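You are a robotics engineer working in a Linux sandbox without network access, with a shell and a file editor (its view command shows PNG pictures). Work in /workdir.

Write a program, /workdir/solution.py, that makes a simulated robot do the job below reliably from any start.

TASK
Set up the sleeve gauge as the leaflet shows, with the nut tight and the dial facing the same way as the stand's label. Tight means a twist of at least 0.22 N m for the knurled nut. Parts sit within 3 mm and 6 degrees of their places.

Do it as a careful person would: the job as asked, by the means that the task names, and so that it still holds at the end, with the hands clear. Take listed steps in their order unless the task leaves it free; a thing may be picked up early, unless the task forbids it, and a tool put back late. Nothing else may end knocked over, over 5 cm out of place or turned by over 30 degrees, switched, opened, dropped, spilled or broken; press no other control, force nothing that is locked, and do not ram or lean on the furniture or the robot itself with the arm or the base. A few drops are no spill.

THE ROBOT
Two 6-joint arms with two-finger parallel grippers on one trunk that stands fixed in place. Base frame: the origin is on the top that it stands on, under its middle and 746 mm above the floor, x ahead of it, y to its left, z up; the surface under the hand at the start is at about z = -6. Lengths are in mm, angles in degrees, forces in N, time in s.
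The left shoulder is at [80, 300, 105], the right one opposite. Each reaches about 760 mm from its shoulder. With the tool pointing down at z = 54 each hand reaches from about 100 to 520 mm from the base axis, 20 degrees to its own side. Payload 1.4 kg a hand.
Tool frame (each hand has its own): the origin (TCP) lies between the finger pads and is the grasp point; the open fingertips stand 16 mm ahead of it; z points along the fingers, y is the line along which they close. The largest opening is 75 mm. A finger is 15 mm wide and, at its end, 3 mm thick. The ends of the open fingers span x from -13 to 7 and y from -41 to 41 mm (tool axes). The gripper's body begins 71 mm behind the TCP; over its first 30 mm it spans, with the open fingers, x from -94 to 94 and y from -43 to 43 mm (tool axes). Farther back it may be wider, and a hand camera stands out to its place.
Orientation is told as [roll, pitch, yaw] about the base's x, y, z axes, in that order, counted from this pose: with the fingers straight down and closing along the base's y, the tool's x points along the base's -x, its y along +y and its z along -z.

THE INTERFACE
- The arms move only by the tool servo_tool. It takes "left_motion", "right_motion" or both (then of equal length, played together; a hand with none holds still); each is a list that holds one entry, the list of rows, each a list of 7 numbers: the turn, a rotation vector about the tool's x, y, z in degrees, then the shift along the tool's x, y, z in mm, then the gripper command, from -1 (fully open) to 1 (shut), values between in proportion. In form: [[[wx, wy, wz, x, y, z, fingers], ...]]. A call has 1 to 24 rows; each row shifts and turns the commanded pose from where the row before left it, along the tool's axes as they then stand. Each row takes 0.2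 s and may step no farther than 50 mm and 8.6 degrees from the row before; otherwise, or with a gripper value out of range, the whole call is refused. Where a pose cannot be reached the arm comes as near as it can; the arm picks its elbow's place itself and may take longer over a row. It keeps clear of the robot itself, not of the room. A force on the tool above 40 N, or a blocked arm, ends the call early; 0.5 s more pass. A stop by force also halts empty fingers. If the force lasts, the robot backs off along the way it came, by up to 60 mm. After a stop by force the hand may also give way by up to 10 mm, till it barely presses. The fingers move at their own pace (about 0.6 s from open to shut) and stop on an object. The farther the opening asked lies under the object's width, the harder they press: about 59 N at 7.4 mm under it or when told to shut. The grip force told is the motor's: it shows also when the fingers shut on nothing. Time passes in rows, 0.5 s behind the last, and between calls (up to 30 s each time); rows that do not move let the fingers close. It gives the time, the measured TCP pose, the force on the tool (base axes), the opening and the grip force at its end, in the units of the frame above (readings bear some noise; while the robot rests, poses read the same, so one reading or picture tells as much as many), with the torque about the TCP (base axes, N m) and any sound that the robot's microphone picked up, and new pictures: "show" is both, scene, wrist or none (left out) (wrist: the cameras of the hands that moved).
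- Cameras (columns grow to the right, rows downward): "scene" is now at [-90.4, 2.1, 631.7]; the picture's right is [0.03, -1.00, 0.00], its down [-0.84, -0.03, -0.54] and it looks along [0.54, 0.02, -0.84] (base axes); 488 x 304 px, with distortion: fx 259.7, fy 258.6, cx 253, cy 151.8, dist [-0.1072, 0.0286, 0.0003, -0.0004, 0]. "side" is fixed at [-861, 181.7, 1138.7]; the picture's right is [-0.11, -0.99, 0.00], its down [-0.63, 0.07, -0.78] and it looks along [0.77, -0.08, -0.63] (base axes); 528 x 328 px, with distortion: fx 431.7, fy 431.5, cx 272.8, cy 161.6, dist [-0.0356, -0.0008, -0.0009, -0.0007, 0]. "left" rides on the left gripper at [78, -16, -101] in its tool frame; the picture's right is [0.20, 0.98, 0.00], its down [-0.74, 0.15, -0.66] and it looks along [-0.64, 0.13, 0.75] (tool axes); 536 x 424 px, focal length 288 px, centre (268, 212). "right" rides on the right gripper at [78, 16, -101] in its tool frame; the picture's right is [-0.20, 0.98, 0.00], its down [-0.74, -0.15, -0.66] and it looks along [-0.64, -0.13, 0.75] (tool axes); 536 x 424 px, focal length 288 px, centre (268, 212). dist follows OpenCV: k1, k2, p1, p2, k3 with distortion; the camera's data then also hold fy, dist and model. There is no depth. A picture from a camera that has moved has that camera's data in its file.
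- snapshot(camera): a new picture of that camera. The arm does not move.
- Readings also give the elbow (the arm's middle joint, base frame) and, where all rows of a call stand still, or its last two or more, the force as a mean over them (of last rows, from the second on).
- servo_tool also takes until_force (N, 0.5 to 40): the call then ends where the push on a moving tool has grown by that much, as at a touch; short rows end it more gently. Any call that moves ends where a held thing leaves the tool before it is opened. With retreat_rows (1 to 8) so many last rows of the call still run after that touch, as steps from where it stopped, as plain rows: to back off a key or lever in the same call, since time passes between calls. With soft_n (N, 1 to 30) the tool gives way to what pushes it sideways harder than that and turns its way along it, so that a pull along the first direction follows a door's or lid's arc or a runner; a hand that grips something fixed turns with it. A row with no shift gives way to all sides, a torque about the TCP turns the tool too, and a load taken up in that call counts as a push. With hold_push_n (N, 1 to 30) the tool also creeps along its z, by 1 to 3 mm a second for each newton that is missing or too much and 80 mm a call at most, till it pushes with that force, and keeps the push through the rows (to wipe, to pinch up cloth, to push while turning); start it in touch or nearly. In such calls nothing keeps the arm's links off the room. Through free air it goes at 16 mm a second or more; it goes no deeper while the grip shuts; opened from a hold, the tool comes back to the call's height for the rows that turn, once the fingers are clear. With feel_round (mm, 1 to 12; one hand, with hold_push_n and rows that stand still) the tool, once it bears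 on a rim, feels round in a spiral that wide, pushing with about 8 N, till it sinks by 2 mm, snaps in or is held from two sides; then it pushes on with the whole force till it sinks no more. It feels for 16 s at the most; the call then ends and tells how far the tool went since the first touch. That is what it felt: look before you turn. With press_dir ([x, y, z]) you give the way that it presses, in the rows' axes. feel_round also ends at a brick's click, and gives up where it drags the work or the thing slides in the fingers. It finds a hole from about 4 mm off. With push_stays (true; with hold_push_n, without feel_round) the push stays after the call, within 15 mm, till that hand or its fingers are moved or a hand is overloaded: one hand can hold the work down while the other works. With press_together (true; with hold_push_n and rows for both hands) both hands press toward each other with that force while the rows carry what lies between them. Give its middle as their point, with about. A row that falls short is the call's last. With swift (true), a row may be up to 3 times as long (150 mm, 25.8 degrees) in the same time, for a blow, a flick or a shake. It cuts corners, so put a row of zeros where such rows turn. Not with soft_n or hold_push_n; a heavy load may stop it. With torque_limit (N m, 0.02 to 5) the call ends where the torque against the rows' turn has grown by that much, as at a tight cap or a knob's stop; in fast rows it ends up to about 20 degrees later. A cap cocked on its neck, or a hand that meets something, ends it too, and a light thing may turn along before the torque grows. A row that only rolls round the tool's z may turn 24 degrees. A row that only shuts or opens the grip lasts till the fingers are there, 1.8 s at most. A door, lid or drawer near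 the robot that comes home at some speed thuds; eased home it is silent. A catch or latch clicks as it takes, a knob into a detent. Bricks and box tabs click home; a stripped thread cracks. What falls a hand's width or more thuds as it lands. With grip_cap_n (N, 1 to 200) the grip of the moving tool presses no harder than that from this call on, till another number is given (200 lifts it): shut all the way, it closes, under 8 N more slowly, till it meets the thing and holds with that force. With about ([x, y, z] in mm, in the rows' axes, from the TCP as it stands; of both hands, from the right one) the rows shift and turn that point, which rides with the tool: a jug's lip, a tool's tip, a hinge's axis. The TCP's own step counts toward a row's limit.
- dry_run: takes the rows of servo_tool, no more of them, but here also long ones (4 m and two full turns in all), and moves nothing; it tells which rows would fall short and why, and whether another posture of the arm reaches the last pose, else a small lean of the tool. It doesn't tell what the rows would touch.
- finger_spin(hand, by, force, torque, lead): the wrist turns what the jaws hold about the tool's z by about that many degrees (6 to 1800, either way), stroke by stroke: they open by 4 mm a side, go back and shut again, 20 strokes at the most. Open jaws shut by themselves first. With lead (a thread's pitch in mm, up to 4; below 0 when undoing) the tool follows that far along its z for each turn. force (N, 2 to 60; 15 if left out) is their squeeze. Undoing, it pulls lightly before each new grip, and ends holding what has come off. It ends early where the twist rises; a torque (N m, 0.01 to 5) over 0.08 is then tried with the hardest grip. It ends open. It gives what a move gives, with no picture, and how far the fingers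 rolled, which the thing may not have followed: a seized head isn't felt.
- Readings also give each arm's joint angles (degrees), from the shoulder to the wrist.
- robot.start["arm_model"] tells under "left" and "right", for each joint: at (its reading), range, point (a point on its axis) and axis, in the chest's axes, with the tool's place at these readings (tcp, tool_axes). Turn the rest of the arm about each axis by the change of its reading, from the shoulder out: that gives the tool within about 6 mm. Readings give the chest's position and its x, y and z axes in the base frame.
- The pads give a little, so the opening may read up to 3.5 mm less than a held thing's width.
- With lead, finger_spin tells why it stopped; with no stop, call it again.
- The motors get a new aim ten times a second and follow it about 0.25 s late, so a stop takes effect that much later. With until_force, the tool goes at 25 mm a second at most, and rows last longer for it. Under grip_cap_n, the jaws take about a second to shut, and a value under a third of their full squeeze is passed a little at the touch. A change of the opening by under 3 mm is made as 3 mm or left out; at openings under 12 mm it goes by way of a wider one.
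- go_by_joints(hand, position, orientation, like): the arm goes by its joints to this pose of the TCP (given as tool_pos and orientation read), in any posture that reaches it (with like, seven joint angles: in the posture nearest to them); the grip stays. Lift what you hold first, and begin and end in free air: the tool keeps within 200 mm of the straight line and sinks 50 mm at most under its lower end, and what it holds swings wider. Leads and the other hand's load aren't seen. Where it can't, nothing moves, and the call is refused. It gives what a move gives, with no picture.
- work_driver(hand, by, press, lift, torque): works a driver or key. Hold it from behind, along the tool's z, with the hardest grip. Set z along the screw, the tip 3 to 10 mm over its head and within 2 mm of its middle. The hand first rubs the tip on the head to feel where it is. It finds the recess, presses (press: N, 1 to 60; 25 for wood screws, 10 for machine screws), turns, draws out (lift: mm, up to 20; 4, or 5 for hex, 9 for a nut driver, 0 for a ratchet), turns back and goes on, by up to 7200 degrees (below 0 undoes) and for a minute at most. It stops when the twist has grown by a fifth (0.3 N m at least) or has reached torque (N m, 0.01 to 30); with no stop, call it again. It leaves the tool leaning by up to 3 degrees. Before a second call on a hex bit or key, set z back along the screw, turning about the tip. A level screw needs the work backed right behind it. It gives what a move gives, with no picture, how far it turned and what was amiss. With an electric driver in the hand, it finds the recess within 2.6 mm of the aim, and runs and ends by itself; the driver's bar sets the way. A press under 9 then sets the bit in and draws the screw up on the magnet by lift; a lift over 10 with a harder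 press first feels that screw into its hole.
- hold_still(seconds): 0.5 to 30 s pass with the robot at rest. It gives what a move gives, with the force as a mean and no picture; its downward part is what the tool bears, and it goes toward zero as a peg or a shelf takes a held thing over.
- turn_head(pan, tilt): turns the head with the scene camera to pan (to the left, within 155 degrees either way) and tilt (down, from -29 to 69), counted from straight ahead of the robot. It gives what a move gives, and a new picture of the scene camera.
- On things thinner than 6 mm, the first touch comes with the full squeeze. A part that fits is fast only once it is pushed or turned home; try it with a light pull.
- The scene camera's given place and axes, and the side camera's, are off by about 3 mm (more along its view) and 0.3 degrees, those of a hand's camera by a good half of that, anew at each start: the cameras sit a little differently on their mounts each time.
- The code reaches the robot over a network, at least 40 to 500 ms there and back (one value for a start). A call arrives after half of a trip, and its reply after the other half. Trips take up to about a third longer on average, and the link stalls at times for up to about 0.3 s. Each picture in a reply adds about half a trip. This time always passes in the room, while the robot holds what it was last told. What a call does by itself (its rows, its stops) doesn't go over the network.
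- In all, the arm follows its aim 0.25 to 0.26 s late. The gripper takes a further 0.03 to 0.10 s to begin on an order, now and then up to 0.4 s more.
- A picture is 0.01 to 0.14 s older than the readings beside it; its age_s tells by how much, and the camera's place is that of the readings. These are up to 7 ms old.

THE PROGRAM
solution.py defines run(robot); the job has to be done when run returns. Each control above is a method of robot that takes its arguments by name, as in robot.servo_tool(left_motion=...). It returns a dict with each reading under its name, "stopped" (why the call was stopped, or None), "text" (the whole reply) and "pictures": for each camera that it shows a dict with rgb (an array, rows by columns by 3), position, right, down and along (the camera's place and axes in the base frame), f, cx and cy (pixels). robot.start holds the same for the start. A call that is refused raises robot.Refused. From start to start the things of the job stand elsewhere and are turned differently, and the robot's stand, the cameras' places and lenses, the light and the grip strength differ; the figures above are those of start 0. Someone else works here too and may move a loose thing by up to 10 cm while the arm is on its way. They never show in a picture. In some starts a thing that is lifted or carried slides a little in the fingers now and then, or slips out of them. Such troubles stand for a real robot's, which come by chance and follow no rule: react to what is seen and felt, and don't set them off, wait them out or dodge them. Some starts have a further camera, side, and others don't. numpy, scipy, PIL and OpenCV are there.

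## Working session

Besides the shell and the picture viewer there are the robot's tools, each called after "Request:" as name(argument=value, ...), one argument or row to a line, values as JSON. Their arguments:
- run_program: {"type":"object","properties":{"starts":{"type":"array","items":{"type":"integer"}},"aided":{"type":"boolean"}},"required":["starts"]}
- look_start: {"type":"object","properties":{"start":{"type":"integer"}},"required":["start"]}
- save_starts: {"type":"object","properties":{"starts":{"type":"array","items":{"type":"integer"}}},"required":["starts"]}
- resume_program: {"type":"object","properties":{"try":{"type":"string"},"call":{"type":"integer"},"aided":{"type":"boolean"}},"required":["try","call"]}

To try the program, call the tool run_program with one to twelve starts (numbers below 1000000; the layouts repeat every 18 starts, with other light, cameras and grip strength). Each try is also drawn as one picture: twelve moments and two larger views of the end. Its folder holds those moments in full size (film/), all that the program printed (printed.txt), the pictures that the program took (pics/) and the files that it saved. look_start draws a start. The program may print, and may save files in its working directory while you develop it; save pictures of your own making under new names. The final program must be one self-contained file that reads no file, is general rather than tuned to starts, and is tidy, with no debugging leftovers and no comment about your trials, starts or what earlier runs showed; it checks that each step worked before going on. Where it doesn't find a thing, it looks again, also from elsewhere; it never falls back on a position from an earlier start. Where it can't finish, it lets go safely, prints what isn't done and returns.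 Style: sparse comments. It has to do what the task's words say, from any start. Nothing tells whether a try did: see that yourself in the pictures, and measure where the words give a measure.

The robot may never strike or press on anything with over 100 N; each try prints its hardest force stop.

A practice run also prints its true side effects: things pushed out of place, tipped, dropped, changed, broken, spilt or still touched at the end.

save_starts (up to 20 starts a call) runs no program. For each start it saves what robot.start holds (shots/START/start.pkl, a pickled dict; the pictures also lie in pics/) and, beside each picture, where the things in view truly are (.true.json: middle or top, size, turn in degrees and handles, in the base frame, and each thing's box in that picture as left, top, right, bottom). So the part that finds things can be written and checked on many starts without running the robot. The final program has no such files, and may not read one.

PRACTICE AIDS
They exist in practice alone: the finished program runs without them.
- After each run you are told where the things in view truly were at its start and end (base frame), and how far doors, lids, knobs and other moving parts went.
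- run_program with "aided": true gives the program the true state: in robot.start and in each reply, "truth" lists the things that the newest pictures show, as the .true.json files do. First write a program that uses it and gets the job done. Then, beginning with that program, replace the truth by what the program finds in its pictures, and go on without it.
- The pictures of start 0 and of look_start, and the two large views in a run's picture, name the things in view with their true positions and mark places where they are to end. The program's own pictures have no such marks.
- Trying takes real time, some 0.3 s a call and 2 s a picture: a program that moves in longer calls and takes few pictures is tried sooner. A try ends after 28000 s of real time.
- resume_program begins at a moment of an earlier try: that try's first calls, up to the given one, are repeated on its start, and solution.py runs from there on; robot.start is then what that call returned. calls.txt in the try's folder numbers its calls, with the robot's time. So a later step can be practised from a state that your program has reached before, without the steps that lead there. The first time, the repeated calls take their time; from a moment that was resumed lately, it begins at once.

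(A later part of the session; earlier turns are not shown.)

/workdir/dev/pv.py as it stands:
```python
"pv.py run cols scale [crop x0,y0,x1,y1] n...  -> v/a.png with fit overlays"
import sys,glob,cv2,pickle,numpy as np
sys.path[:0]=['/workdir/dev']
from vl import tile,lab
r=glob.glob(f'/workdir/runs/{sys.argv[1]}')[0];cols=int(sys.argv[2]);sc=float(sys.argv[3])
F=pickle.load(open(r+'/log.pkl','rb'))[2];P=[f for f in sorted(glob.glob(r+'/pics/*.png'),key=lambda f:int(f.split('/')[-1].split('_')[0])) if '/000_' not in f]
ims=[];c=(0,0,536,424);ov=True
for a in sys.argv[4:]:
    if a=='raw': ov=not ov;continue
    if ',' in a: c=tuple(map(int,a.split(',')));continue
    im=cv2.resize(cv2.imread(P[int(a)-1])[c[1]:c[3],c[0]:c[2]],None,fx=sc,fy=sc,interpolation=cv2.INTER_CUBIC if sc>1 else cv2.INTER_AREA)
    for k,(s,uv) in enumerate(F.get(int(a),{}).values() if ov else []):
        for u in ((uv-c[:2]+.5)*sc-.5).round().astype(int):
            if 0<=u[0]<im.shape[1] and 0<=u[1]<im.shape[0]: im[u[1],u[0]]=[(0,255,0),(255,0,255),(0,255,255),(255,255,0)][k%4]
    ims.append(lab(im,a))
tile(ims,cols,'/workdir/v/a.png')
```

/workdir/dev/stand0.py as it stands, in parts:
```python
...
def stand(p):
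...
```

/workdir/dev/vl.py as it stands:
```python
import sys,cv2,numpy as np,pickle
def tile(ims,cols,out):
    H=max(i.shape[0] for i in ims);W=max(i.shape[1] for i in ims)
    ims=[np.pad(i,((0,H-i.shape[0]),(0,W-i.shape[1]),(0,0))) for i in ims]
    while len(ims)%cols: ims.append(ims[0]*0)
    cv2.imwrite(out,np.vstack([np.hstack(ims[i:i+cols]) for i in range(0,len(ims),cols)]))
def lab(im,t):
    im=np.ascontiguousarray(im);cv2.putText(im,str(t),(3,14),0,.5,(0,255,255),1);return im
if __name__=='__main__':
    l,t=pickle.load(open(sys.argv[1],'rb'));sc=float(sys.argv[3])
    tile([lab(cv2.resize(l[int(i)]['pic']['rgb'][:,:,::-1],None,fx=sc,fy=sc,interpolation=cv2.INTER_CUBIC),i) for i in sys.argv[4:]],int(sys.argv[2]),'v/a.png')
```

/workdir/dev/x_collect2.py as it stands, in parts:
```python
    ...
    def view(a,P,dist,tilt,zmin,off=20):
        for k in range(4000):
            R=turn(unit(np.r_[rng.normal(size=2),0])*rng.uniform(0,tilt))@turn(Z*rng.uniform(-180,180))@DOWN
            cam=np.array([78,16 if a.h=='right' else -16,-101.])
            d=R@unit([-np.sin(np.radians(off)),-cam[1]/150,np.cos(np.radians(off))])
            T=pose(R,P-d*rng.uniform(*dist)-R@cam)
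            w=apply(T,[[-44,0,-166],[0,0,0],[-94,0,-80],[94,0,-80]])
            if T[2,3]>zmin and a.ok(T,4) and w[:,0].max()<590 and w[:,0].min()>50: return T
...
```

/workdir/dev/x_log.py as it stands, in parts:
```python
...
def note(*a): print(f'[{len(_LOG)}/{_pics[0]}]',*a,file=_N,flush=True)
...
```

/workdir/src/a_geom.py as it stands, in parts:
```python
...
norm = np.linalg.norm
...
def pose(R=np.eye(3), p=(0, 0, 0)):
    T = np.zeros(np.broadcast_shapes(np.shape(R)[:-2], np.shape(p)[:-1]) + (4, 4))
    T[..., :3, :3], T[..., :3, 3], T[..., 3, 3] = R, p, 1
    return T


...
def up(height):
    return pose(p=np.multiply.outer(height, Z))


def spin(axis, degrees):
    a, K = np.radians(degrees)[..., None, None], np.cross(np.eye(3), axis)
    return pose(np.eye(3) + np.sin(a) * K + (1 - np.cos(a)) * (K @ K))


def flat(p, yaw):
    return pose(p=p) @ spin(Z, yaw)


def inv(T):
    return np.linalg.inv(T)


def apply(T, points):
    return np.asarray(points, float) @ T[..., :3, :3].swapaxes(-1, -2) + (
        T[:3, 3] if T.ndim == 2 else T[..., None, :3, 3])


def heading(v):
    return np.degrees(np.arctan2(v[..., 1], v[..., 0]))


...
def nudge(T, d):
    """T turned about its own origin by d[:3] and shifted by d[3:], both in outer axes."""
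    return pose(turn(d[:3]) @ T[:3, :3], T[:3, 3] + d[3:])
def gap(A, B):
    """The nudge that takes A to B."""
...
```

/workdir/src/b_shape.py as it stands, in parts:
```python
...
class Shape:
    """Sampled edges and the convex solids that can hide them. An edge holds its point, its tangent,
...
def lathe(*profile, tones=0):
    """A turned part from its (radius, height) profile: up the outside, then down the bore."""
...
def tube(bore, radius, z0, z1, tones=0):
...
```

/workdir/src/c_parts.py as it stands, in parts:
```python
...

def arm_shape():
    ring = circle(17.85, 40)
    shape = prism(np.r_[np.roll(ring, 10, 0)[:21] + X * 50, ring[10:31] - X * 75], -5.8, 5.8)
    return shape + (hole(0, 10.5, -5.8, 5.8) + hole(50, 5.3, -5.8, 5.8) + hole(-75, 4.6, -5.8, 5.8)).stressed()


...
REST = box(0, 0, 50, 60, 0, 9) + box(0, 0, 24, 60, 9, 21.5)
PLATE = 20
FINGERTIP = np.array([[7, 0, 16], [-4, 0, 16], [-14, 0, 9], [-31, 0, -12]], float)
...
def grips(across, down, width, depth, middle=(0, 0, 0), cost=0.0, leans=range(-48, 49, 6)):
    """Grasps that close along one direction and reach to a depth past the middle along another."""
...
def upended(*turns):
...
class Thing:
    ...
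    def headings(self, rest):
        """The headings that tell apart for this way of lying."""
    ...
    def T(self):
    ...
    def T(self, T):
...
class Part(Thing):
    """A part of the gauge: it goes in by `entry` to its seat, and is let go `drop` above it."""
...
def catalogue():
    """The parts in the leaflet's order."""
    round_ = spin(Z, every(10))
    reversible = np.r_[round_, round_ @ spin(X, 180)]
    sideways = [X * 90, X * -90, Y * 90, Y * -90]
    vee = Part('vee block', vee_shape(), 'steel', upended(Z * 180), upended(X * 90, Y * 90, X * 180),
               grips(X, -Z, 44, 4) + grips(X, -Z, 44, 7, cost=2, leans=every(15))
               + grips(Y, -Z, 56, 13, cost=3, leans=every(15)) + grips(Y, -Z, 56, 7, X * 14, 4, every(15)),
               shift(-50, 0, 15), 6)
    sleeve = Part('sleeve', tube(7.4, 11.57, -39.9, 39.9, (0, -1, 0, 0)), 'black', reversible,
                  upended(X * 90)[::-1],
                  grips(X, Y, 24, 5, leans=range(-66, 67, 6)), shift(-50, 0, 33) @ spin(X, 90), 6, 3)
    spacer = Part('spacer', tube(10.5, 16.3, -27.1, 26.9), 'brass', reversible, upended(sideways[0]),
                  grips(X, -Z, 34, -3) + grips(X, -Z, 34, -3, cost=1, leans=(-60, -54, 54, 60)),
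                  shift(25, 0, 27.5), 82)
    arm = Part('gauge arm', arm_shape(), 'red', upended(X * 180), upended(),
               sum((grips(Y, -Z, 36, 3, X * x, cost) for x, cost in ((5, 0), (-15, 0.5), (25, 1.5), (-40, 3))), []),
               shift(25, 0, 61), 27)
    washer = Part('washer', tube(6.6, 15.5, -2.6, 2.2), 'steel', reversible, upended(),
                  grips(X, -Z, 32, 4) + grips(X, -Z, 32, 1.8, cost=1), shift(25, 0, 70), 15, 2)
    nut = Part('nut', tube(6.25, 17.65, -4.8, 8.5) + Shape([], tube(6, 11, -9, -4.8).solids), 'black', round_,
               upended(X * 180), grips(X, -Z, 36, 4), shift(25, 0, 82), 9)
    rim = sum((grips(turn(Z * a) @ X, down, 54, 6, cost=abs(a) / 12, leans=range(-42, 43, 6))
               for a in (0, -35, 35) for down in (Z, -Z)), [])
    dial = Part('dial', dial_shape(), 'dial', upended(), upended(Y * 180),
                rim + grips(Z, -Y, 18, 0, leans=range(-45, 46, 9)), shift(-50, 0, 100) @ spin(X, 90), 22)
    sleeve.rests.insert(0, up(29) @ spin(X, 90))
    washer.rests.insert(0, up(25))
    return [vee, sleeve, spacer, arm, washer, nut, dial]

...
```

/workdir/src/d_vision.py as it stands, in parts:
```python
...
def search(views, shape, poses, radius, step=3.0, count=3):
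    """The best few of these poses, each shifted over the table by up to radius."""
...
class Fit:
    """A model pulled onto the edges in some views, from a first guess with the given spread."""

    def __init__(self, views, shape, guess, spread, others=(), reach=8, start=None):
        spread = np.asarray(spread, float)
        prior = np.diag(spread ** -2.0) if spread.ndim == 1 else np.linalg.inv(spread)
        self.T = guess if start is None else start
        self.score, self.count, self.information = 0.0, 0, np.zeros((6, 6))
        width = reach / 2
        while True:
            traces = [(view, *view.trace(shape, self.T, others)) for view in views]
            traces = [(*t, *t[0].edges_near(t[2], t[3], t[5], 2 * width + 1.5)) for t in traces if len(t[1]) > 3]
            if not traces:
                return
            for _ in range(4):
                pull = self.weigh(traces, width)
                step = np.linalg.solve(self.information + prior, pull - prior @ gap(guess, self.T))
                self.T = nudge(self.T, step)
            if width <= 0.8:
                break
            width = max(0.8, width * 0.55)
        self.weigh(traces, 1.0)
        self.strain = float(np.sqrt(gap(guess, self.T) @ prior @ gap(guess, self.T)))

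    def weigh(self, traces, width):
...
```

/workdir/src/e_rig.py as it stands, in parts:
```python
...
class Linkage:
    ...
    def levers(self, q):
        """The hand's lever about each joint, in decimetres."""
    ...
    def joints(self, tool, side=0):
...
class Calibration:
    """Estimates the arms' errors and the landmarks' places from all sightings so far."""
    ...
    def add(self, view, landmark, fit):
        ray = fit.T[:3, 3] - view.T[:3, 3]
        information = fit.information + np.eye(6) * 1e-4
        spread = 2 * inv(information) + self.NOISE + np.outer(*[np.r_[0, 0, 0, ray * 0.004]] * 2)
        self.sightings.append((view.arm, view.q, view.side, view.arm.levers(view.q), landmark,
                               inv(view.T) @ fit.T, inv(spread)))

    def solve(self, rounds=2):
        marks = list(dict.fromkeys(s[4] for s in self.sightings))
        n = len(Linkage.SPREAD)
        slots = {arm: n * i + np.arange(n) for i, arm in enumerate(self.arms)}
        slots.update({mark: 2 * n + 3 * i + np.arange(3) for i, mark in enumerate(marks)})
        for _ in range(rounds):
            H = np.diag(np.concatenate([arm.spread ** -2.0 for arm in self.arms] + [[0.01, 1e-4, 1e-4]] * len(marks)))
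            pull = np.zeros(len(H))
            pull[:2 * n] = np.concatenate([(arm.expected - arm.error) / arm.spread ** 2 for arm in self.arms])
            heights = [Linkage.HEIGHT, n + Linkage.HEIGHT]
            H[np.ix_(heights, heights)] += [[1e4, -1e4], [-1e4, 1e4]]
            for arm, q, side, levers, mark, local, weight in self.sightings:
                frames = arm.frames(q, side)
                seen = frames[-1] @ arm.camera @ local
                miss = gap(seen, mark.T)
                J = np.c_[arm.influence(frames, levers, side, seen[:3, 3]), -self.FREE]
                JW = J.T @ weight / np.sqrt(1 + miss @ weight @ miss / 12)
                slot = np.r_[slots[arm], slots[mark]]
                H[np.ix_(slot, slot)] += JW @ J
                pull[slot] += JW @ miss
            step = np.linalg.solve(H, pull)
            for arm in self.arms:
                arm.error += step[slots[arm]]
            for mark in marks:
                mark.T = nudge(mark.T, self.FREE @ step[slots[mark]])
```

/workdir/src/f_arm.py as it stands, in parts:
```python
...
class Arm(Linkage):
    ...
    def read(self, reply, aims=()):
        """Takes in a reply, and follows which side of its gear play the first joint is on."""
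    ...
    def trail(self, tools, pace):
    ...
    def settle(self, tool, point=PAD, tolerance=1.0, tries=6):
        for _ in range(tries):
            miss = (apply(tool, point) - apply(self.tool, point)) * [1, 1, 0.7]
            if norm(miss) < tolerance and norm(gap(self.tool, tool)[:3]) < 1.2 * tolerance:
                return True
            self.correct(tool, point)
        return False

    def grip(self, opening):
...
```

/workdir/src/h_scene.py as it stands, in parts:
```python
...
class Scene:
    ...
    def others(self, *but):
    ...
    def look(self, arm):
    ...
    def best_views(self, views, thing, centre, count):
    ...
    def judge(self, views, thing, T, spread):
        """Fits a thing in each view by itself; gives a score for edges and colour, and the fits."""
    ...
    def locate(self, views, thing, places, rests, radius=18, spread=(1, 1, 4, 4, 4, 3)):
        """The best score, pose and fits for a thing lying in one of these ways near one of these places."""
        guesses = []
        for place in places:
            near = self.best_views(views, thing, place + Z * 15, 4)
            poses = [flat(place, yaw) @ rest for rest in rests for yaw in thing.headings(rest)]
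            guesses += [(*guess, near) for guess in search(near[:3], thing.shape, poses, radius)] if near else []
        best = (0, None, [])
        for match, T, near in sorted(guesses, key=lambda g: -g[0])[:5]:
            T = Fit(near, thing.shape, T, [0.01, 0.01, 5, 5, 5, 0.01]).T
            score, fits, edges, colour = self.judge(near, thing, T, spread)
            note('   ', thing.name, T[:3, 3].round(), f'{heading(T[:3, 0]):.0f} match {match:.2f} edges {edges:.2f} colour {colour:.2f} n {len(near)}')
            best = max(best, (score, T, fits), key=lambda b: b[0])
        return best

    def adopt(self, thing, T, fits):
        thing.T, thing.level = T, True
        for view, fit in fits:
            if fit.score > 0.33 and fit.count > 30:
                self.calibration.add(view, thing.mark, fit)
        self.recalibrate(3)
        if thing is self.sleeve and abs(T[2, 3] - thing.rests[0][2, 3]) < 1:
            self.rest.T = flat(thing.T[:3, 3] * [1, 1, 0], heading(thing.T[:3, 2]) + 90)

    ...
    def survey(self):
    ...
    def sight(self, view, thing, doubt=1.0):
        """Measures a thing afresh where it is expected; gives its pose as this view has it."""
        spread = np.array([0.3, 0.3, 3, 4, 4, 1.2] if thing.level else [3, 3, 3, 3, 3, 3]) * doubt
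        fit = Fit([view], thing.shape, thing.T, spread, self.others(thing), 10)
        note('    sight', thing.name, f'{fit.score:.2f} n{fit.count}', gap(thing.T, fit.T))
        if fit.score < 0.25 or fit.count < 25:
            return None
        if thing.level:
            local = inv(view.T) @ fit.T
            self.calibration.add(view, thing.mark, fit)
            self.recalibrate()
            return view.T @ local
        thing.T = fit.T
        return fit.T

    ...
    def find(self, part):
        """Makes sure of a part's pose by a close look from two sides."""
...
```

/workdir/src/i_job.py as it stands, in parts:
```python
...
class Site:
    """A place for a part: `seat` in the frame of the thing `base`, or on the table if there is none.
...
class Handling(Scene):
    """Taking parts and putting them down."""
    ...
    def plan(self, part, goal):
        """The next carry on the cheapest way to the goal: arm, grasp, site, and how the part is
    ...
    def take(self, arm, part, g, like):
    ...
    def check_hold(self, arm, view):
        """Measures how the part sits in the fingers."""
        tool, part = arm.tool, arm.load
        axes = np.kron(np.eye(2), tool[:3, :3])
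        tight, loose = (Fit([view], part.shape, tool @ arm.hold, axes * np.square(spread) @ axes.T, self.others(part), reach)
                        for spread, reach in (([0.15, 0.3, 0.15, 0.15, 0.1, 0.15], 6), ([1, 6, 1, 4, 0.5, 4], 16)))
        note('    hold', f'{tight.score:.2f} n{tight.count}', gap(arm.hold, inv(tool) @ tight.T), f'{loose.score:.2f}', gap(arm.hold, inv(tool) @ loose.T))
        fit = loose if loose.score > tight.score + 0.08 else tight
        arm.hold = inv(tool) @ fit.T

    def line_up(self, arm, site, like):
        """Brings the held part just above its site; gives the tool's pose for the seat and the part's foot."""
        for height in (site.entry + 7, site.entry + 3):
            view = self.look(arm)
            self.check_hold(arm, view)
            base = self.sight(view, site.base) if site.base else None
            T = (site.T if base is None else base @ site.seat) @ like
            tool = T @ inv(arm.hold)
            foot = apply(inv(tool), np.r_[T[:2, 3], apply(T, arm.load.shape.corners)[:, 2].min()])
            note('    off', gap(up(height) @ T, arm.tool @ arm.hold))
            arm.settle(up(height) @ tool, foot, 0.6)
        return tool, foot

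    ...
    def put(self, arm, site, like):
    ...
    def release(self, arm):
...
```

View /workdir/runs/012_start1/film.png

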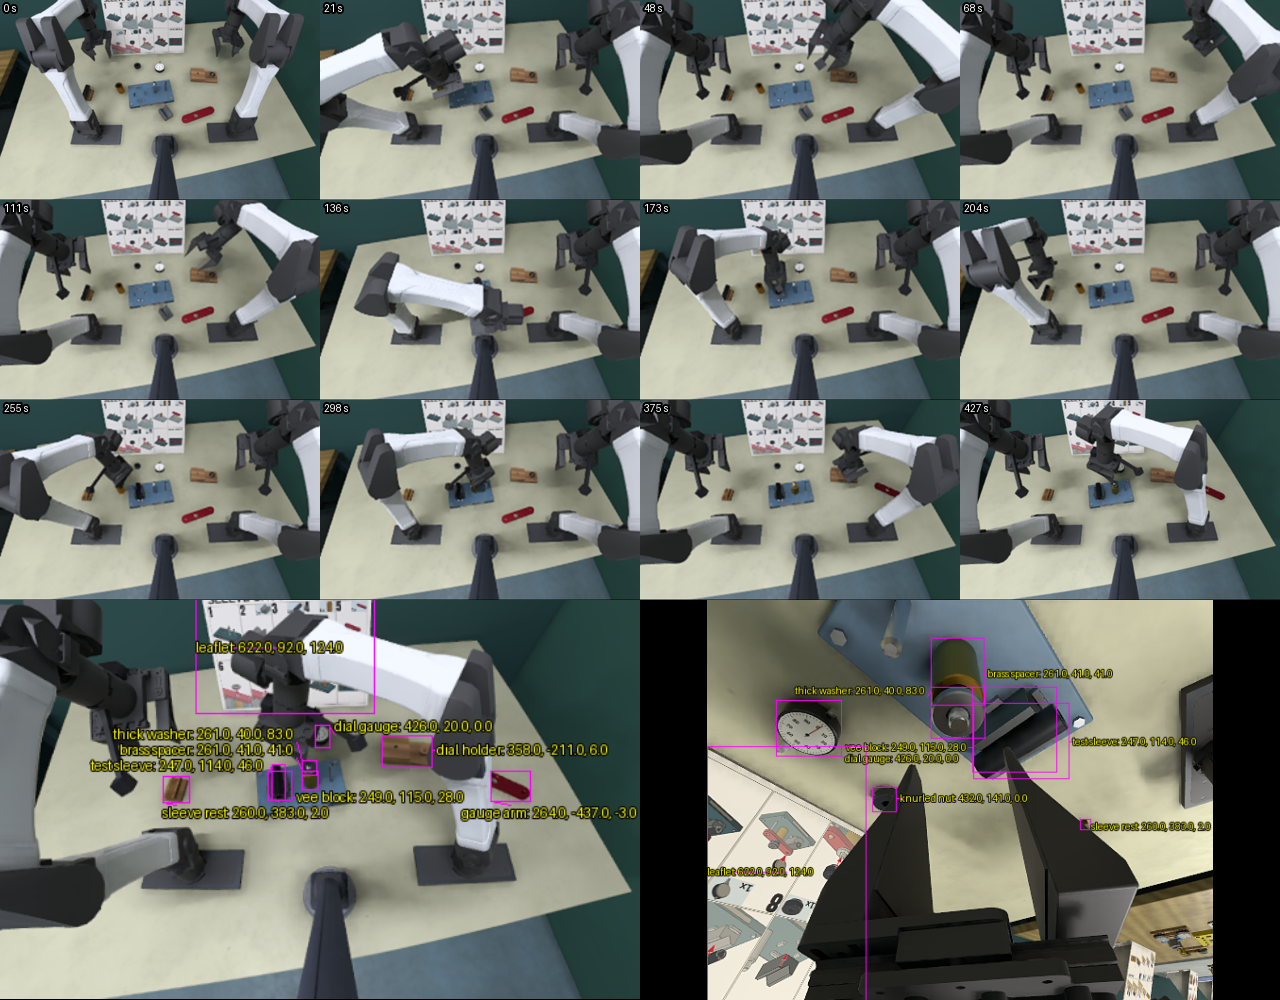

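```bash
cd /workdir && sed -i 's/^PLATE = 20/PLATE = 22/' src/c_parts.py && sed -i "/note(f'      level/s/^\( *\)note(/\1fine(/" src/i_job.py && echo "def fine(*a): note('~',*a)" >> dev/x_log.py && cat > dev/x_t1.py <<'E'
def tr(arm,name):
    t=[t for t in arm.reply.get('truth') or [] if name in t['name']]
    return [(x['centre'],x['yaw'],x['tilt']) for x in t]
def trial(robot):
    s=Handling(robot);s.survey()
    for p in s.parts[:6]:
        note('==',p.name);goal=Site(s.stand,p.seat,p.entry,p.drop)
        if p is s.nut: goal=Site(s.stand,up(7)@p.seat,3,0)
        while 1:
            s.find(p);arm,g,site,a,b=s.plan(p,goal)
            s.take(arm,p,g,a);s.put(arm,site,b)
            if p is s.nut and site is goal: break
            s.release(arm);p.T=site.T@b
            if site is goal: break
    s.look(arm);note('nut',tr(arm,'nut'),tr(arm,'washer'))
    room=s.room(arm);axis=s.stand.T@p.seat
    for stroke in range(14):
        tool=arm.tool;C=tool@arm.hold;axis=pose(p=C[:3,3])
        yaws=np.arange(-235,236,5)
        q=arm.joints(axis@spin(Z,yaws)@inv(axis)@tool);ok=arm.room(q)>4
        lab,_=ndimage.label(ok);run_=yaws[lab==lab[47]]
        at=lambda y,h=0:up(h)@axis@spin(Z,y)@inv(axis)@tool
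        y0=0
        if stroke:
            y0=min(run_.max(),run_.min()+180);arm.grip(50);arm.trail(at(np.arange(0,y0+1,5.)),1.2);arm.settle(at(y0));arm.grip(0)
        note('stroke',stroke,y0,run_.min(),'w',arm.width)
        for y in np.arange(y0,run_.min()+29,-30):
            arm.trail(at(np.arange(y-5,y-31,-5.),-2),1)
            F=np.array(arm.reply[arm.hand+'_force']);M=arm.reply[arm.hand+'_moment']
            note('   y',y-30,gap(at(y-30),arm.tool),F,M,arm.aim-arm.q,[l for l in arm.reply['text'].split('\n') if 'sound' in l or 'heard' in l])
            if abs(arm.aim-arm.q)[5]>5: break
        s.look(arm);note('nut',tr(arm,'nut'))
        if abs(arm.aim-arm.q)[5]>5: break
    s.release(arm)
E
dev/b x_t1; echo 'grep -v -E "match|~" /workdir/runs/$1/notes.txt | sed "s/  */ /g; s/\[ /[/g; s/ \]/]/g; s/\. / /g; s/-0\([] ]\)/0\1/g" | cut -c1-150' > dev/n; chmod +x dev/n
```

```text
(no output)
```

Request:
run_program(
  starts=[1],
  aided=true,
)

```text
start 1: the program ran to its end; ended at 297 s after 159 calls; force stops 0; side effects: gauge rest is still touched; gauge sleeve is still touched; picture: runs/013_start1/film.png
truly, at the start (base frame, mm): vee block middle [151.0, -7.0, 6.0], turned 123.0 degrees; test sleeve middle [260.0, 383.0, 20.0], turned -95.0 degrees; brass spacer middle [280.0, 213.0, 19.0], turned -66.0 degrees; gauge arm middle [144.0, -155.0, -3.0], turned 109.0 degrees; thick washer middle [355.0, -251.0, 16.0], turned -95.0 degrees; dial gauge middle [426.0, 20.0, 0.0], turned 89.0 degrees; knurled nut middle [432.0, 141.0, 0.0], turned 36.0 degrees; dial holder middle [358.0, -211.0, 6.0], turned -95.0 degrees; sleeve rest middle [260.0, 383.0, 2.0], turned -95.0 degrees; leaflet middle [622.0, 92.0, 124.0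], turned -89.0 degrees
truly, at the end (base frame, mm): vee block middle [249.0, 114.0, 28.0], turned -82.0 degrees; test sleeve middle [247.0, 115.0, 72.0], turned -81.0 degrees; brass spacer middle [280.0, 213.0, 19.0], turned -66.0 degrees; gauge arm middle [144.0, -155.0, -3.0], turned 109.0 degrees; thick washer middle [355.0, -251.0, 16.0], turned -95.0 degrees; dial gauge middle [426.0, 20.0, 0.0], turned 89.0 degrees; knurled nut middle [432.0, 141.0, 0.0], turned 36.0 degrees; sleeve rest middle [247.0, 115.0, 54.0], turned -81.0 degrees; dial holder middle [358.0, -211.0, 6.0], turned -95.0 degrees; leaflet middle [622.0, 92.0, 124.0], turned -89.0 degrees
~~~~~~~~~~~~~~~~~~~~~~~~~^^^^^^^^^^^^^
  File "solution.py", line 1452, in trial
    s.take(arm,p,g,a);s.put(arm,site,b)
                      ~~~~~^^^^^^^^^^^^
  File "solution.py", line 1394, in put
    raise Setback(f'the {part.name} does not go in')
<run_path>.Setback: the sleeve does not go in
```

```bash
cd /workdir && dev/n 013_start1 | sed -n '/== gauge/,$p' | grep -v -E "off|miss"
```

```text
(no output)
```

```bash
cd /workdir && dev/n 013_start1 | grep -E -v "off" | head -30; python dev/pv.py 013_start1 3 1.2 100,40,440,330 29 30 31
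```

```text
[33/14] leaflet 18.17088370248675 0.4493195634623588 [0 0 1.5 -10.9 0.3 -0.]
[41/17] sight stand 0.60 n755 [0.4 0.5 0.1 0 1.7 1.2]
[41/17] sight stand 0.68 n660 [-0.1 0.5 -0.1 0.1 -0.9 0.6]
[41/17] sight stand 0.60 n816 [0.1 -0.2 0 0.7 -0.3 0.6]
[49/20] sight stand 0.63 n710 [0.4 0.4 -0.1 -1 -1.9 -0.2]
[49/20] sight stand 0.62 n786 [0.1 0.2 -0.1 -0.1 -0.6 0.3]
[49/20] sight stand 0.59 n732 [0.3 0 0 1 0.1 1.4]
[49/20] == vee block
[63/26] plan vee block left grasp 9 site 1 cost 4.6 pick 0.2 put 0.4
[65/27] sight vee block 0.52 n271 [-0.1 0.1 0.2 0.5 -1 0.2]
[67/28] sight vee block 0.54 n285 [-0.1 0.1 0.1 0.1 -0.3 -0.2]
[69/28] grasp miss [0.6 -0.1 0.1 0.3 -0.1 -1.2] tilt 6.0
[70/28] width 43.8
[74/29] hold 0.66 n242 [-0.1 0.2 0.1 0 0.1 -0.2] 0.67 [-0.4 0.6 0.1 0.2 0 -0.7]
[74/29] sight stand 0.54 n634 [0 0.2 0.3 -0.4 0.5 0.7]
[81/30] hold 0.61 n240 [-0.1 0.1 0 0 0 -0.1] 0.62 [-0.3 0.3 0 0.1 0 -0.4]
[81/30] sight stand 0.57 n642 [0 0.2 0.2 -0.8 0.3 0.8]
[91/30] == sleeve
[95/32] plan sleeve left grasp 35 site 1 cost 5.5 pick 0.3 put 1.2
[98/33] sight sleeve 0.76 n172 [0 -0.3 0.1 2.2 -0.8 -2.2]
[100/34] sight sleeve 0.72 n181 [0 -0.3 -0.2 1.1 -0.8 -1.9]
[102/34] grasp miss [-0.4 0.8 -0.2 -0.2 -0.2 -1.] tilt 6.0
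[103/34] width 23.4
[106/35] hold 0.61 n133 [0 -0.1 -0.1 -0.3 0.1 -0.4] 0.68 [-0.1 0.3 -0.4 0.3 0 -1.6]
[106/35] sight stand 0.57 n679 [0.1 -0.1 -0.1 0.5 -0.3 -0.2]
[113/36] hold 0.60 n132 [0 -0.6 0 0 0.1 -0.2] 0.63 [-0.1 -0.4 -0.1 0.6 0 -1.3]
[113/36] sight stand 0.56 n669 [0.1 0 0 0.5 -0.7 -1.1]
[124/37] hold 0.59 n131 [0 -0.5 0 0.1 0.1 -0.2] 0.62 [-0.1 -0.1 0 0.7 -0.1 -1.3]
[124/37] sight stand 0.56 n677 [0 0 0 0.3 -0.9 -0.7]
[131/38] hold 0.60 n131 [0 -0.1 0 0 0 -0.1] 0.62 [-0.1 0.3 0 0.6 -0.1 -1.1]
```

View /workdir/v/a.png

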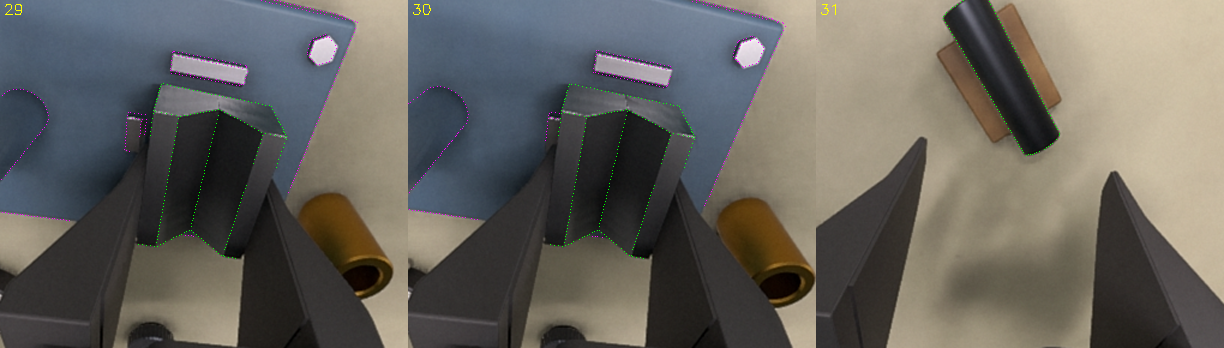

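```bash
cd /workdir && grep "vee block.*match" runs/013_start1/notes.txt | cut -c1-100; python dev/pv.py 013_start1 3 3 190,60,350,260 34 raw 34 raw 190,90,350,290 35; cp v/a.png v/b.png;  python dev/pv.py 013_start1 2 1 21 22
```

```text
[33/14]     vee block [154.  -9.  15.] 123 match 0.52 edges 0.65 colour 0.85 n 2
[33/14]     vee block [146.  -7.  28.] 32 match 0.29 edges 0.35 colour 0.86 n 2
[33/14]     vee block [154.  -9.  15.] 123 match 0.25 edges 0.65 colour 0.85 n 2
[33/14]     vee block [706. 592.  28.] 102 match 0.22 edges 0.44 colour 0.97 n 2
[33/14]     vee block [ 830. -221.   28.] 100 match 0.18 edges 0.22 colour 0.99 n 3
[54/22]     vee block [160.  12.  28.] -67 match 0.11 edges 0.17 colour 0.01 n 2
[54/22]     vee block [154.  16.  22.] 143 match 0.11 edges 0.13 colour 0.01 n 2
[54/22]     vee block [161.  15.  15.] 115 match 0.11 edges 0.12 colour 0.00 n 2
[58/24]     vee block [135.  55.  15.] 124 match 0.50 edges 0.62 colour 0.89 n 2
[58/24]     vee block [135.  55.  15.] 124 match 0.50 edges 0.56 colour 0.88 n 2
[58/24]     vee block [134.  55.  22.] -14 match 0.43 edges 0.41 colour 0.95 n 2
[58/24]     vee block [ 53. 211.  15.] 90 match 0.32 edges 0.45 colour 0.95 n 1
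[58/24]     vee block [ 59. 176.  22.] 123 match 0.26 edges 0.37 colour 0.40 n 1
[63/26]     vee block [136.  55.  15.] 125 match 0.39 edges 0.61 colour 0.88 n 2
[63/26]     vee block [136.  55.  15.] 124 match 0.39 edges 0.55 colour 0.88 n 2
[63/26]     vee block [136.  55.  22.] 102 match 0.30 edges 0.42 colour 0.84 n 2
```

View /workdir/v/b.png

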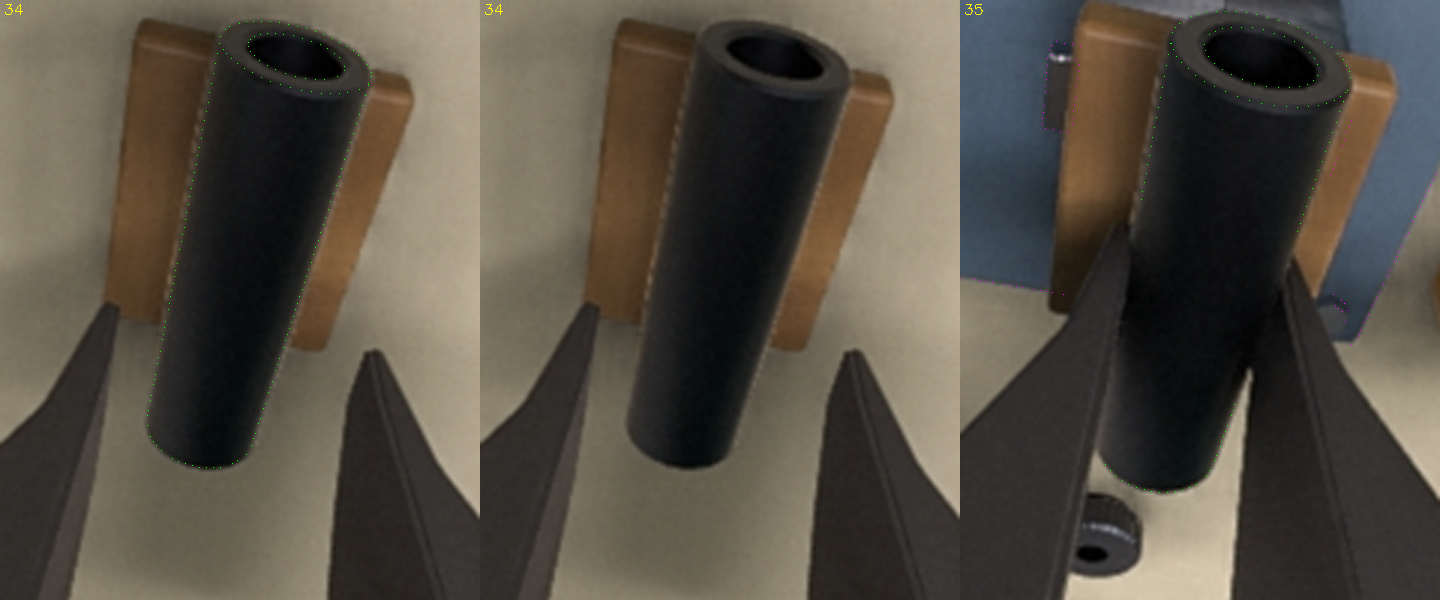

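View /workdir/v/a.png

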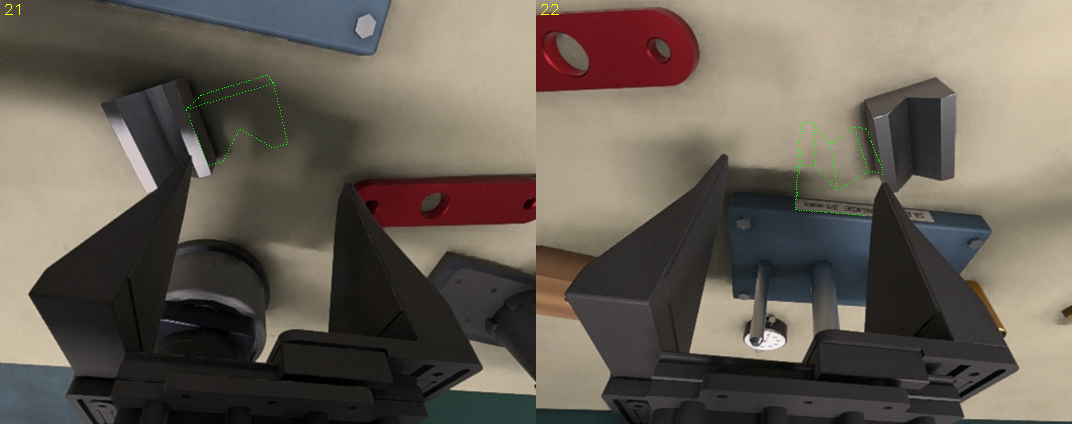

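```bash
cd /workdir && cat > dev/ed.py <<'E'
def sub(f,a,b,n=1):
    import glob
    p=glob.glob(f'/workdir/src/{f}*')[0] if len(f)<3 else f
    s=open(p).read()
    assert a in s,('missing',a[:60])
    open(p,'w').write(s.replace(a,b) if n==0 else s.replace(a,b,n))
def between(f,a,z,b):
    import glob
    p=glob.glob(f'/workdir/src/{f}*')[0] if len(f)<3 else f
    s=open(p).read();i=s.index(a);j=s.index(z,i+1) if z else len(s)
    open(p,'w').write(s[:i]+b+s[j:])
E
PYTHONPATH=dev python - <<'E'
from ed import *
sub('c',"""    sleeve = Part('sleeve', tube(7.4, 11.57, -39.9, 39.9, (0, -1, 0, 0)), 'black', reversible,
                  upended(X * 90)[::-1],
                  grips(X, Y, 24, 5,""","""    sleeve = Part('sleeve', sleeve_shape(), 'black', reversible, upended(X * 90)[::-1],
                  grips(X, Y, 24, 3.2,""")
sub('c',"def arm_shape","""def sleeve_shape():
    shape = lathe((7.4, -39.9), (10.9, -39.9), (11.57, -39.1), (11.57, 39.1), (10.9, 39.9), (7.4, 39.9),
                  tones=(0, 0, -1, 0, 0, 0))
    shape.edges[abs(shape.edges[:, 2]) < 39.5, 12] = 0
    return shape


def arm_shape""")
sub('d',"""        self.T = guess if start is None else start
""","""        self.T, self.size = guess, norm(shape.edges[:, :3], axis=1).max()
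""")
sub('d',", reach=8, start=None)",", reach=8)")
sub('d',"""        self.strain = float(np.sqrt(gap(guess, self.T) @ prior @ gap(guess, self.T)))
""","""
    def doubt(self, view):
        \"\"\"Covariance of the pose; a model that is a hair off in size is far off in range.\"\"\"
        ray = np.r_[0, 0, 0, (self.T - view.T)[:3, 3] * 0.4 / self.size]
        return 2 * inv(self.information + np.eye(6) * 1e-4) + np.outer(ray, ray)

    def blend(self, view, expected, covariance):
        \"\"\"The likeliest pose, given an expected one.\"\"\"
        return nudge(expected, covariance @ np.linalg.solve(covariance + self.doubt(view), gap(expected, self.T)))
""")
between('e',"        ray = fit.T","    def solve","""        self.sightings.append((view.arm, view.q, view.side, view.arm.levers(view.q), landmark,
                               inv(view.T) @ fit.T, inv(fit.doubt(view) + self.NOISE)))

""")
sub('h',"""            return view.T @ local
""","""            fit.T = view.T @ local
            return fit.blend(view, thing.T, 3 * Calibration.NOISE)
""")
between('i',"        tight, loose =","    def line_up","""        firm, slid = (axes * np.square(spread) @ axes.T for spread in ([0.5, 0.6, 0.5, 0.7, 0.3, 0.7], [1, 6, 1, 4, 0.4, 4]))
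        fits = [Fit([view], part.shape, tool @ arm.hold, spread, self.others(part), reach)
                for spread, reach in ((firm, 6), (slid, 16))]
        moved = fits[1].score > fits[0].score + 0.06
        note('    hold', part.name, f'{fits[0].score:.2f} n{fits[0].count}', gap(arm.hold, inv(tool) @ fits[0].T), *[f'SLID {fits[1].score:.2f}', gap(arm.hold, inv(tool) @ fits[1].T)] * int(moved))
        arm.hold = inv(tool) @ fits[int(moved)].blend(view, tool @ arm.hold, slid if moved else firm)

""")
sub('f',"""            miss = (apply(tool, point) - apply(self.tool, point)) * [1, 1, 0.7]""","""            miss = apply(tool, point) - apply(self.tool, point)""")
E
dev/b x_t1
```

```text
(no output)
```

Request:
run_program(
  starts=[1],
  aided=true,
)

```text
start 1: the program ran to its end; ended at 534 s after 283 calls; force stops 0; side effects: none; picture: runs/014_start1/film.png
truly, at the start (base frame, mm): vee block middle [151.0, -7.0, 6.0], turned 123.0 degrees; test sleeve middle [260.0, 383.0, 20.0], turned -95.0 degrees; brass spacer middle [280.0, 213.0, 19.0], turned -66.0 degrees; gauge arm middle [144.0, -155.0, -3.0], turned 109.0 degrees; thick washer middle [355.0, -251.0, 16.0], turned -95.0 degrees; dial gauge middle [426.0, 20.0, 0.0], turned 89.0 degrees; knurled nut middle [432.0, 141.0, 0.0], turned 36.0 degrees; dial holder middle [358.0, -211.0, 6.0], turned -95.0 degrees; sleeve rest middle [260.0, 383.0, 2.0], turned -95.0 degrees; leaflet middle [622.0, 92.0, 124.0], turned -89.0 degrees
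truly, at the end (base frame, mm): vee block middle [249.0, 114.0, 28.0], turned -81.0 degrees; test sleeve middle [248.0, 114.0, 46.0], turned -81.0 degrees; brass spacer middle [260.0, 41.0, 41.0], turned -117.0 degrees; gauge arm middle [258.0, 52.0, 74.0], turned -81.0 degrees; thick washer middle [260.0, 40.0, 83.0], turned 47.0 degrees; dial gauge middle [426.0, 20.0, 0.0], turned 89.0 degrees; knurled nut middle [432.0, 141.0, 0.0], turned 36.0 degrees; leaflet middle [622.0, 92.0, 124.0], turned -89.0 degrees; sleeve rest middle [260.0, 383.0, 2.0], turned -95.0 degrees; dial holder middle [358.0, -211.0, 6.0], turned -95.0 degrees
^^
  File "solution.py", line 1464, in trial
    s.find(p);arm,g,site,a,b=s.plan(p,goal)
                             ~~~~~~^^^^^^^^
  File "solution.py", line 1332, in plan
    raise Setback(f'the {part.name} cannot be taken where it lies')
<run_path>.Setback: the nut cannot be taken where it lies
```

```bash
cd /workdir && dev/n 014_start1 | grep -E "t sleeve|d sleeve";  dev/n 014_start1 | sed -n '/== gauge/,$p' | grep -v -E "off|miss"
```

```text
[88/29] sight sleeve 0.77 n159 [0 -0.2 0.4 1.4 0.6 -1.5]
[90/30] sight sleeve 0.73 n181 [0 -0.2 -0.2 1 -0.3 -1.7]
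[97/31] hold sleeve 0.64 n133 [0 0 0.1 0.3 -0.1 0.1]
[104/32] hold sleeve 0.58 n132 [0 -0.1 0 0 0 0.1]
[166/42] == gauge arm
[171/44] plan gauge arm right grasp 8 site 4 cost 10.6 pick 0.6 put 0.6
[175/45] sight gauge arm 0.80 n222 [-0.2 -0.2 0.2 0.3 -0.5 1.]
[177/46] sight gauge arm 0.76 n237 [-0.2 -0.2 -0.1 0 -0.9 0.8]
[181/46] width 35.6
[184/47] hold gauge arm 0.73 n175 [0.4 0.1 -0.2 1.2 0.1 0.5]
[191/48] hold gauge arm 0.74 n178 [0.2 0.2 0.1 -0.1 0 -0.1]
[205/50] plan gauge arm right grasp 27 site 1 cost 5.3 pick 0.7 put 0.6
[207/51] sight gauge arm 0.78 n255 [-0.1 0.1 -0.1 0.6 1 1.1]
[209/52] sight gauge arm 0.72 n300 [-0.1 0.2 -0.1 -0.3 0.1 0.3]
[216/52] width 35.6
[220/53] hold gauge arm 0.74 n255 [0.2 -0.3 -0.1 -0.1 -0.2 0.2]
[220/53] sight stand 0.74 n194 [0.3 0.2 -0.1 0.3 1.1 0.8]
[227/54] hold gauge arm 0.74 n255 [0.2 0 0 0 0 0.1]
[227/54] sight stand 0.79 n187 [0.2 0.1 0 -0.2 1.5 0.8]
[241/54] == washer
[246/56] plan washer right grasp 6 site 1 cost 5.1 pick 0.3 put 0.7
[248/57] sight washer 0.63 n113 [-0.1 -0.1 0 0.4 1.7 1.1]
[250/58] sight washer 0.65 n118 [-0.1 0 0.1 -0.1 1.1 0.8]
[254/58] width 30.1
[258/59] hold washer 0.63 n89 [0 -0.5 0 0.7 0.1 0.1]
[258/59] sight stand 0.72 n246 [0 0 0.1 -0.2 0.7 -0.1]
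[265/60] hold washer 0.60 n89 [-0.1 -0.5 0 0.2 0 -0.3]
[265/60] sight stand 0.74 n247 [0.1 0 -0.1 1.1 0.6 0.3]
[278/60] == nut
[283/62] Traceback (most recent call last):
 File "solution.py", line 1450, in run
 try: (globals().get('trial') or _main)(_Rec(robot))
 File "solution.py", line 1464, in trial
 s.find(p);arm,g,site,a,b=s.plan(p,goal)
 File "solution.py", line 1332, in plan
 raise Setback(f'the {part.name} cannot be taken where it lies')
<run_path>.Setback: the nut cannot be taken where it lies

[283/62] cpu 29
```

```bash
cd /workdir && export OMP_NUM_THREADS=1 && grep "nut.*match" runs/014_start1/notes.txt | cut -c1-100; python dev/pv.py 014_start1 4 3 190,70,320,200 raw 61 62 raw 61 62
```

```text
[33/14]     nut [436. 139.   9.] 3 match 0.70 edges 0.76 colour 1.00 n 4
[33/14]     nut [434. 139.   9.] 1 match 0.58 edges 0.68 colour 1.00 n 4
[33/14]     nut [709. 587.   9.] 0 match 0.20 edges 0.17 colour 0.98 n 1
[33/14]     nut [ 829. -215.    9.] -0 match 0.18 edges 0.24 colour 0.99 n 3
[33/14]     nut [ 821. -213.    9.] 0 match 0.14 edges 0.22 colour 0.99 n 3
[283/62]     nut [435. 139.   9.] 3 match 0.56 edges 0.67 colour 0.99 n 2
[283/62]     nut [437. 139.   9.] -4 match 0.50 edges 0.67 colour 0.99 n 2
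```

View /workdir/v/a.png

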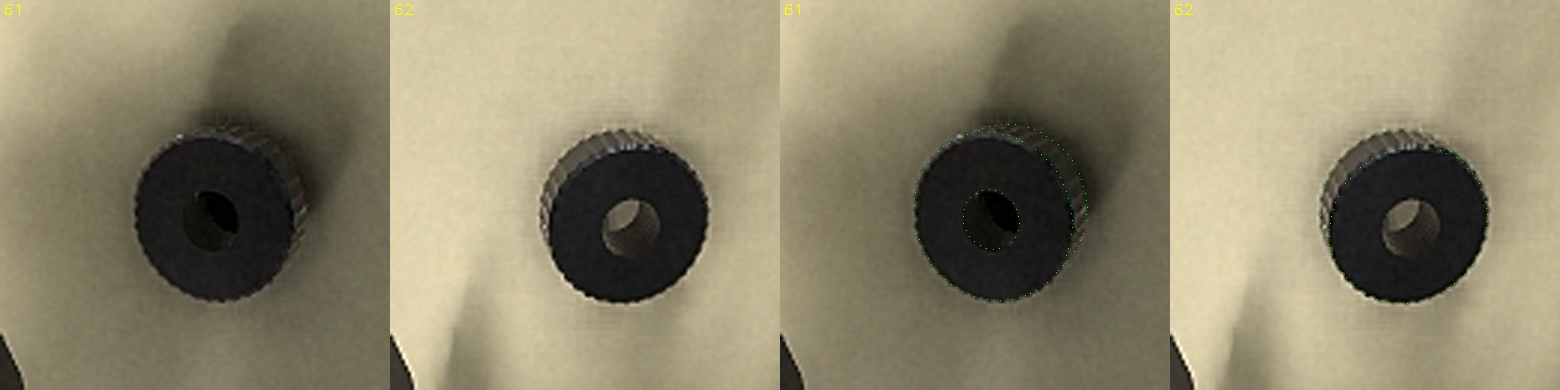

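```bash
cd /workdir && PYTHONPATH=dev python - <<'E'
from ed import *
sub('c',"""tube(6.25, 17.65, -4.8, 8.5) + Shape([], tube(6, 11, -9, -4.8).solids), 'black', round_,
               upended(X * 180),""","""lathe((6.25, -9), (11, -9), (11, -4.8), (17.65, -4.8), (17.65, 8.5), (6.25, 8.5)), 'black', round_,
               upended(X * 180, X * 90),""")
sub('c',"grips(X, -Z, 36, 4), shift","grips(X, -Z, 36, 4) + grips(X, Y, 36, 6, cost=2) + grips(X, Z, 36, 6, cost=2), shift")
between('h',"        guesses = []\n        for place in places:","    def adopt","""        guesses = []
        for place in places:
            near = self.best_views(views, thing, place + Z * 15, 4)
            for k, rest in enumerate(rests * bool(near)):
                usual = 1 if k == 0 else 0.85
                found = search(near[:3], thing.shape, flat(place, thing.headings(rest)) @ rest, radius, count=2)
                guesses += [(match * usual, usual, T, near) for match, T in found]
        best = (0, None, [])
        for match, usual, T, near in sorted(guesses, key=lambda g: -g[0])[:5]:
            fit = Fit(near, thing.shape, T, [0.01, 0.01, 5, 5, 5, 0.01], self.others(thing))
            score, fits, edges, colour = self.judge(near, thing, fit.T, spread)
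            score *= usual * min(1, 0.5 + fit.score)
            note('   ', thing.name, fit.T[:3, 3].round(), f'{heading(fit.T[:3, 0]):.0f} match {match:.2f} joint {fit.score:.2f} edges {edges:.2f} colour {colour:.2f} n {len(near)} = {score:.2f}')
            best = max(best, (score, fit.T, fits), key=lambda b: b[0])
        return best

""")
E
dev/b x_t1
```

```text
(no output)
```

Request:
run_program(
  starts=[1],
  aided=true,
)

```text
start 1: the program ran to its end; ended at 565 s after 301 calls; force stops 0; side effects: none; picture: runs/015_start1/film.png
truly, at the start (base frame, mm): vee block middle [151.0, -7.0, 6.0], turned 123.0 degrees; test sleeve middle [260.0, 383.0, 20.0], turned -95.0 degrees; brass spacer middle [280.0, 213.0, 19.0], turned -66.0 degrees; gauge arm middle [144.0, -155.0, -3.0], turned 109.0 degrees; thick washer middle [355.0, -251.0, 16.0], turned -95.0 degrees; dial gauge middle [426.0, 20.0, 0.0], turned 89.0 degrees; knurled nut middle [432.0, 141.0, 0.0], turned 36.0 degrees; dial holder middle [358.0, -211.0, 6.0], turned -95.0 degrees; sleeve rest middle [260.0, 383.0, 2.0], turned -95.0 degrees; leaflet middle [622.0, 92.0, 124.0], turned -89.0 degrees
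truly, at the end (base frame, mm): vee block middle [249.0, 114.0, 28.0], turned -81.0 degrees; test sleeve middle [249.0, 114.0, 46.0], turned -81.0 degrees; brass spacer middle [260.0, 41.0, 41.0], turned -77.0 degrees; gauge arm middle [258.0, 52.0, 74.0], turned -81.0 degrees; thick washer middle [260.0, 41.0, 83.0], turned 50.0 degrees; dial gauge middle [426.0, 20.0, 0.0], turned 89.0 degrees; knurled nut middle [260.0, 40.0, 103.0], turned -87.0 degrees; dial holder middle [358.0, -211.0, 6.0], turned -95.0 degrees; leaflet middle [622.0, 92.0, 124.0], turned -89.0 degrees; sleeve rest middle [260.0, 383.0, 2.0], turned -95.0 degrees
3, in f
    rep=getattr(s.r,n)(**k);c=dict(rep)
           ~~~~~~~~~~~~^^
Refused: row 6 steps farther than a row can; nothing moved
```

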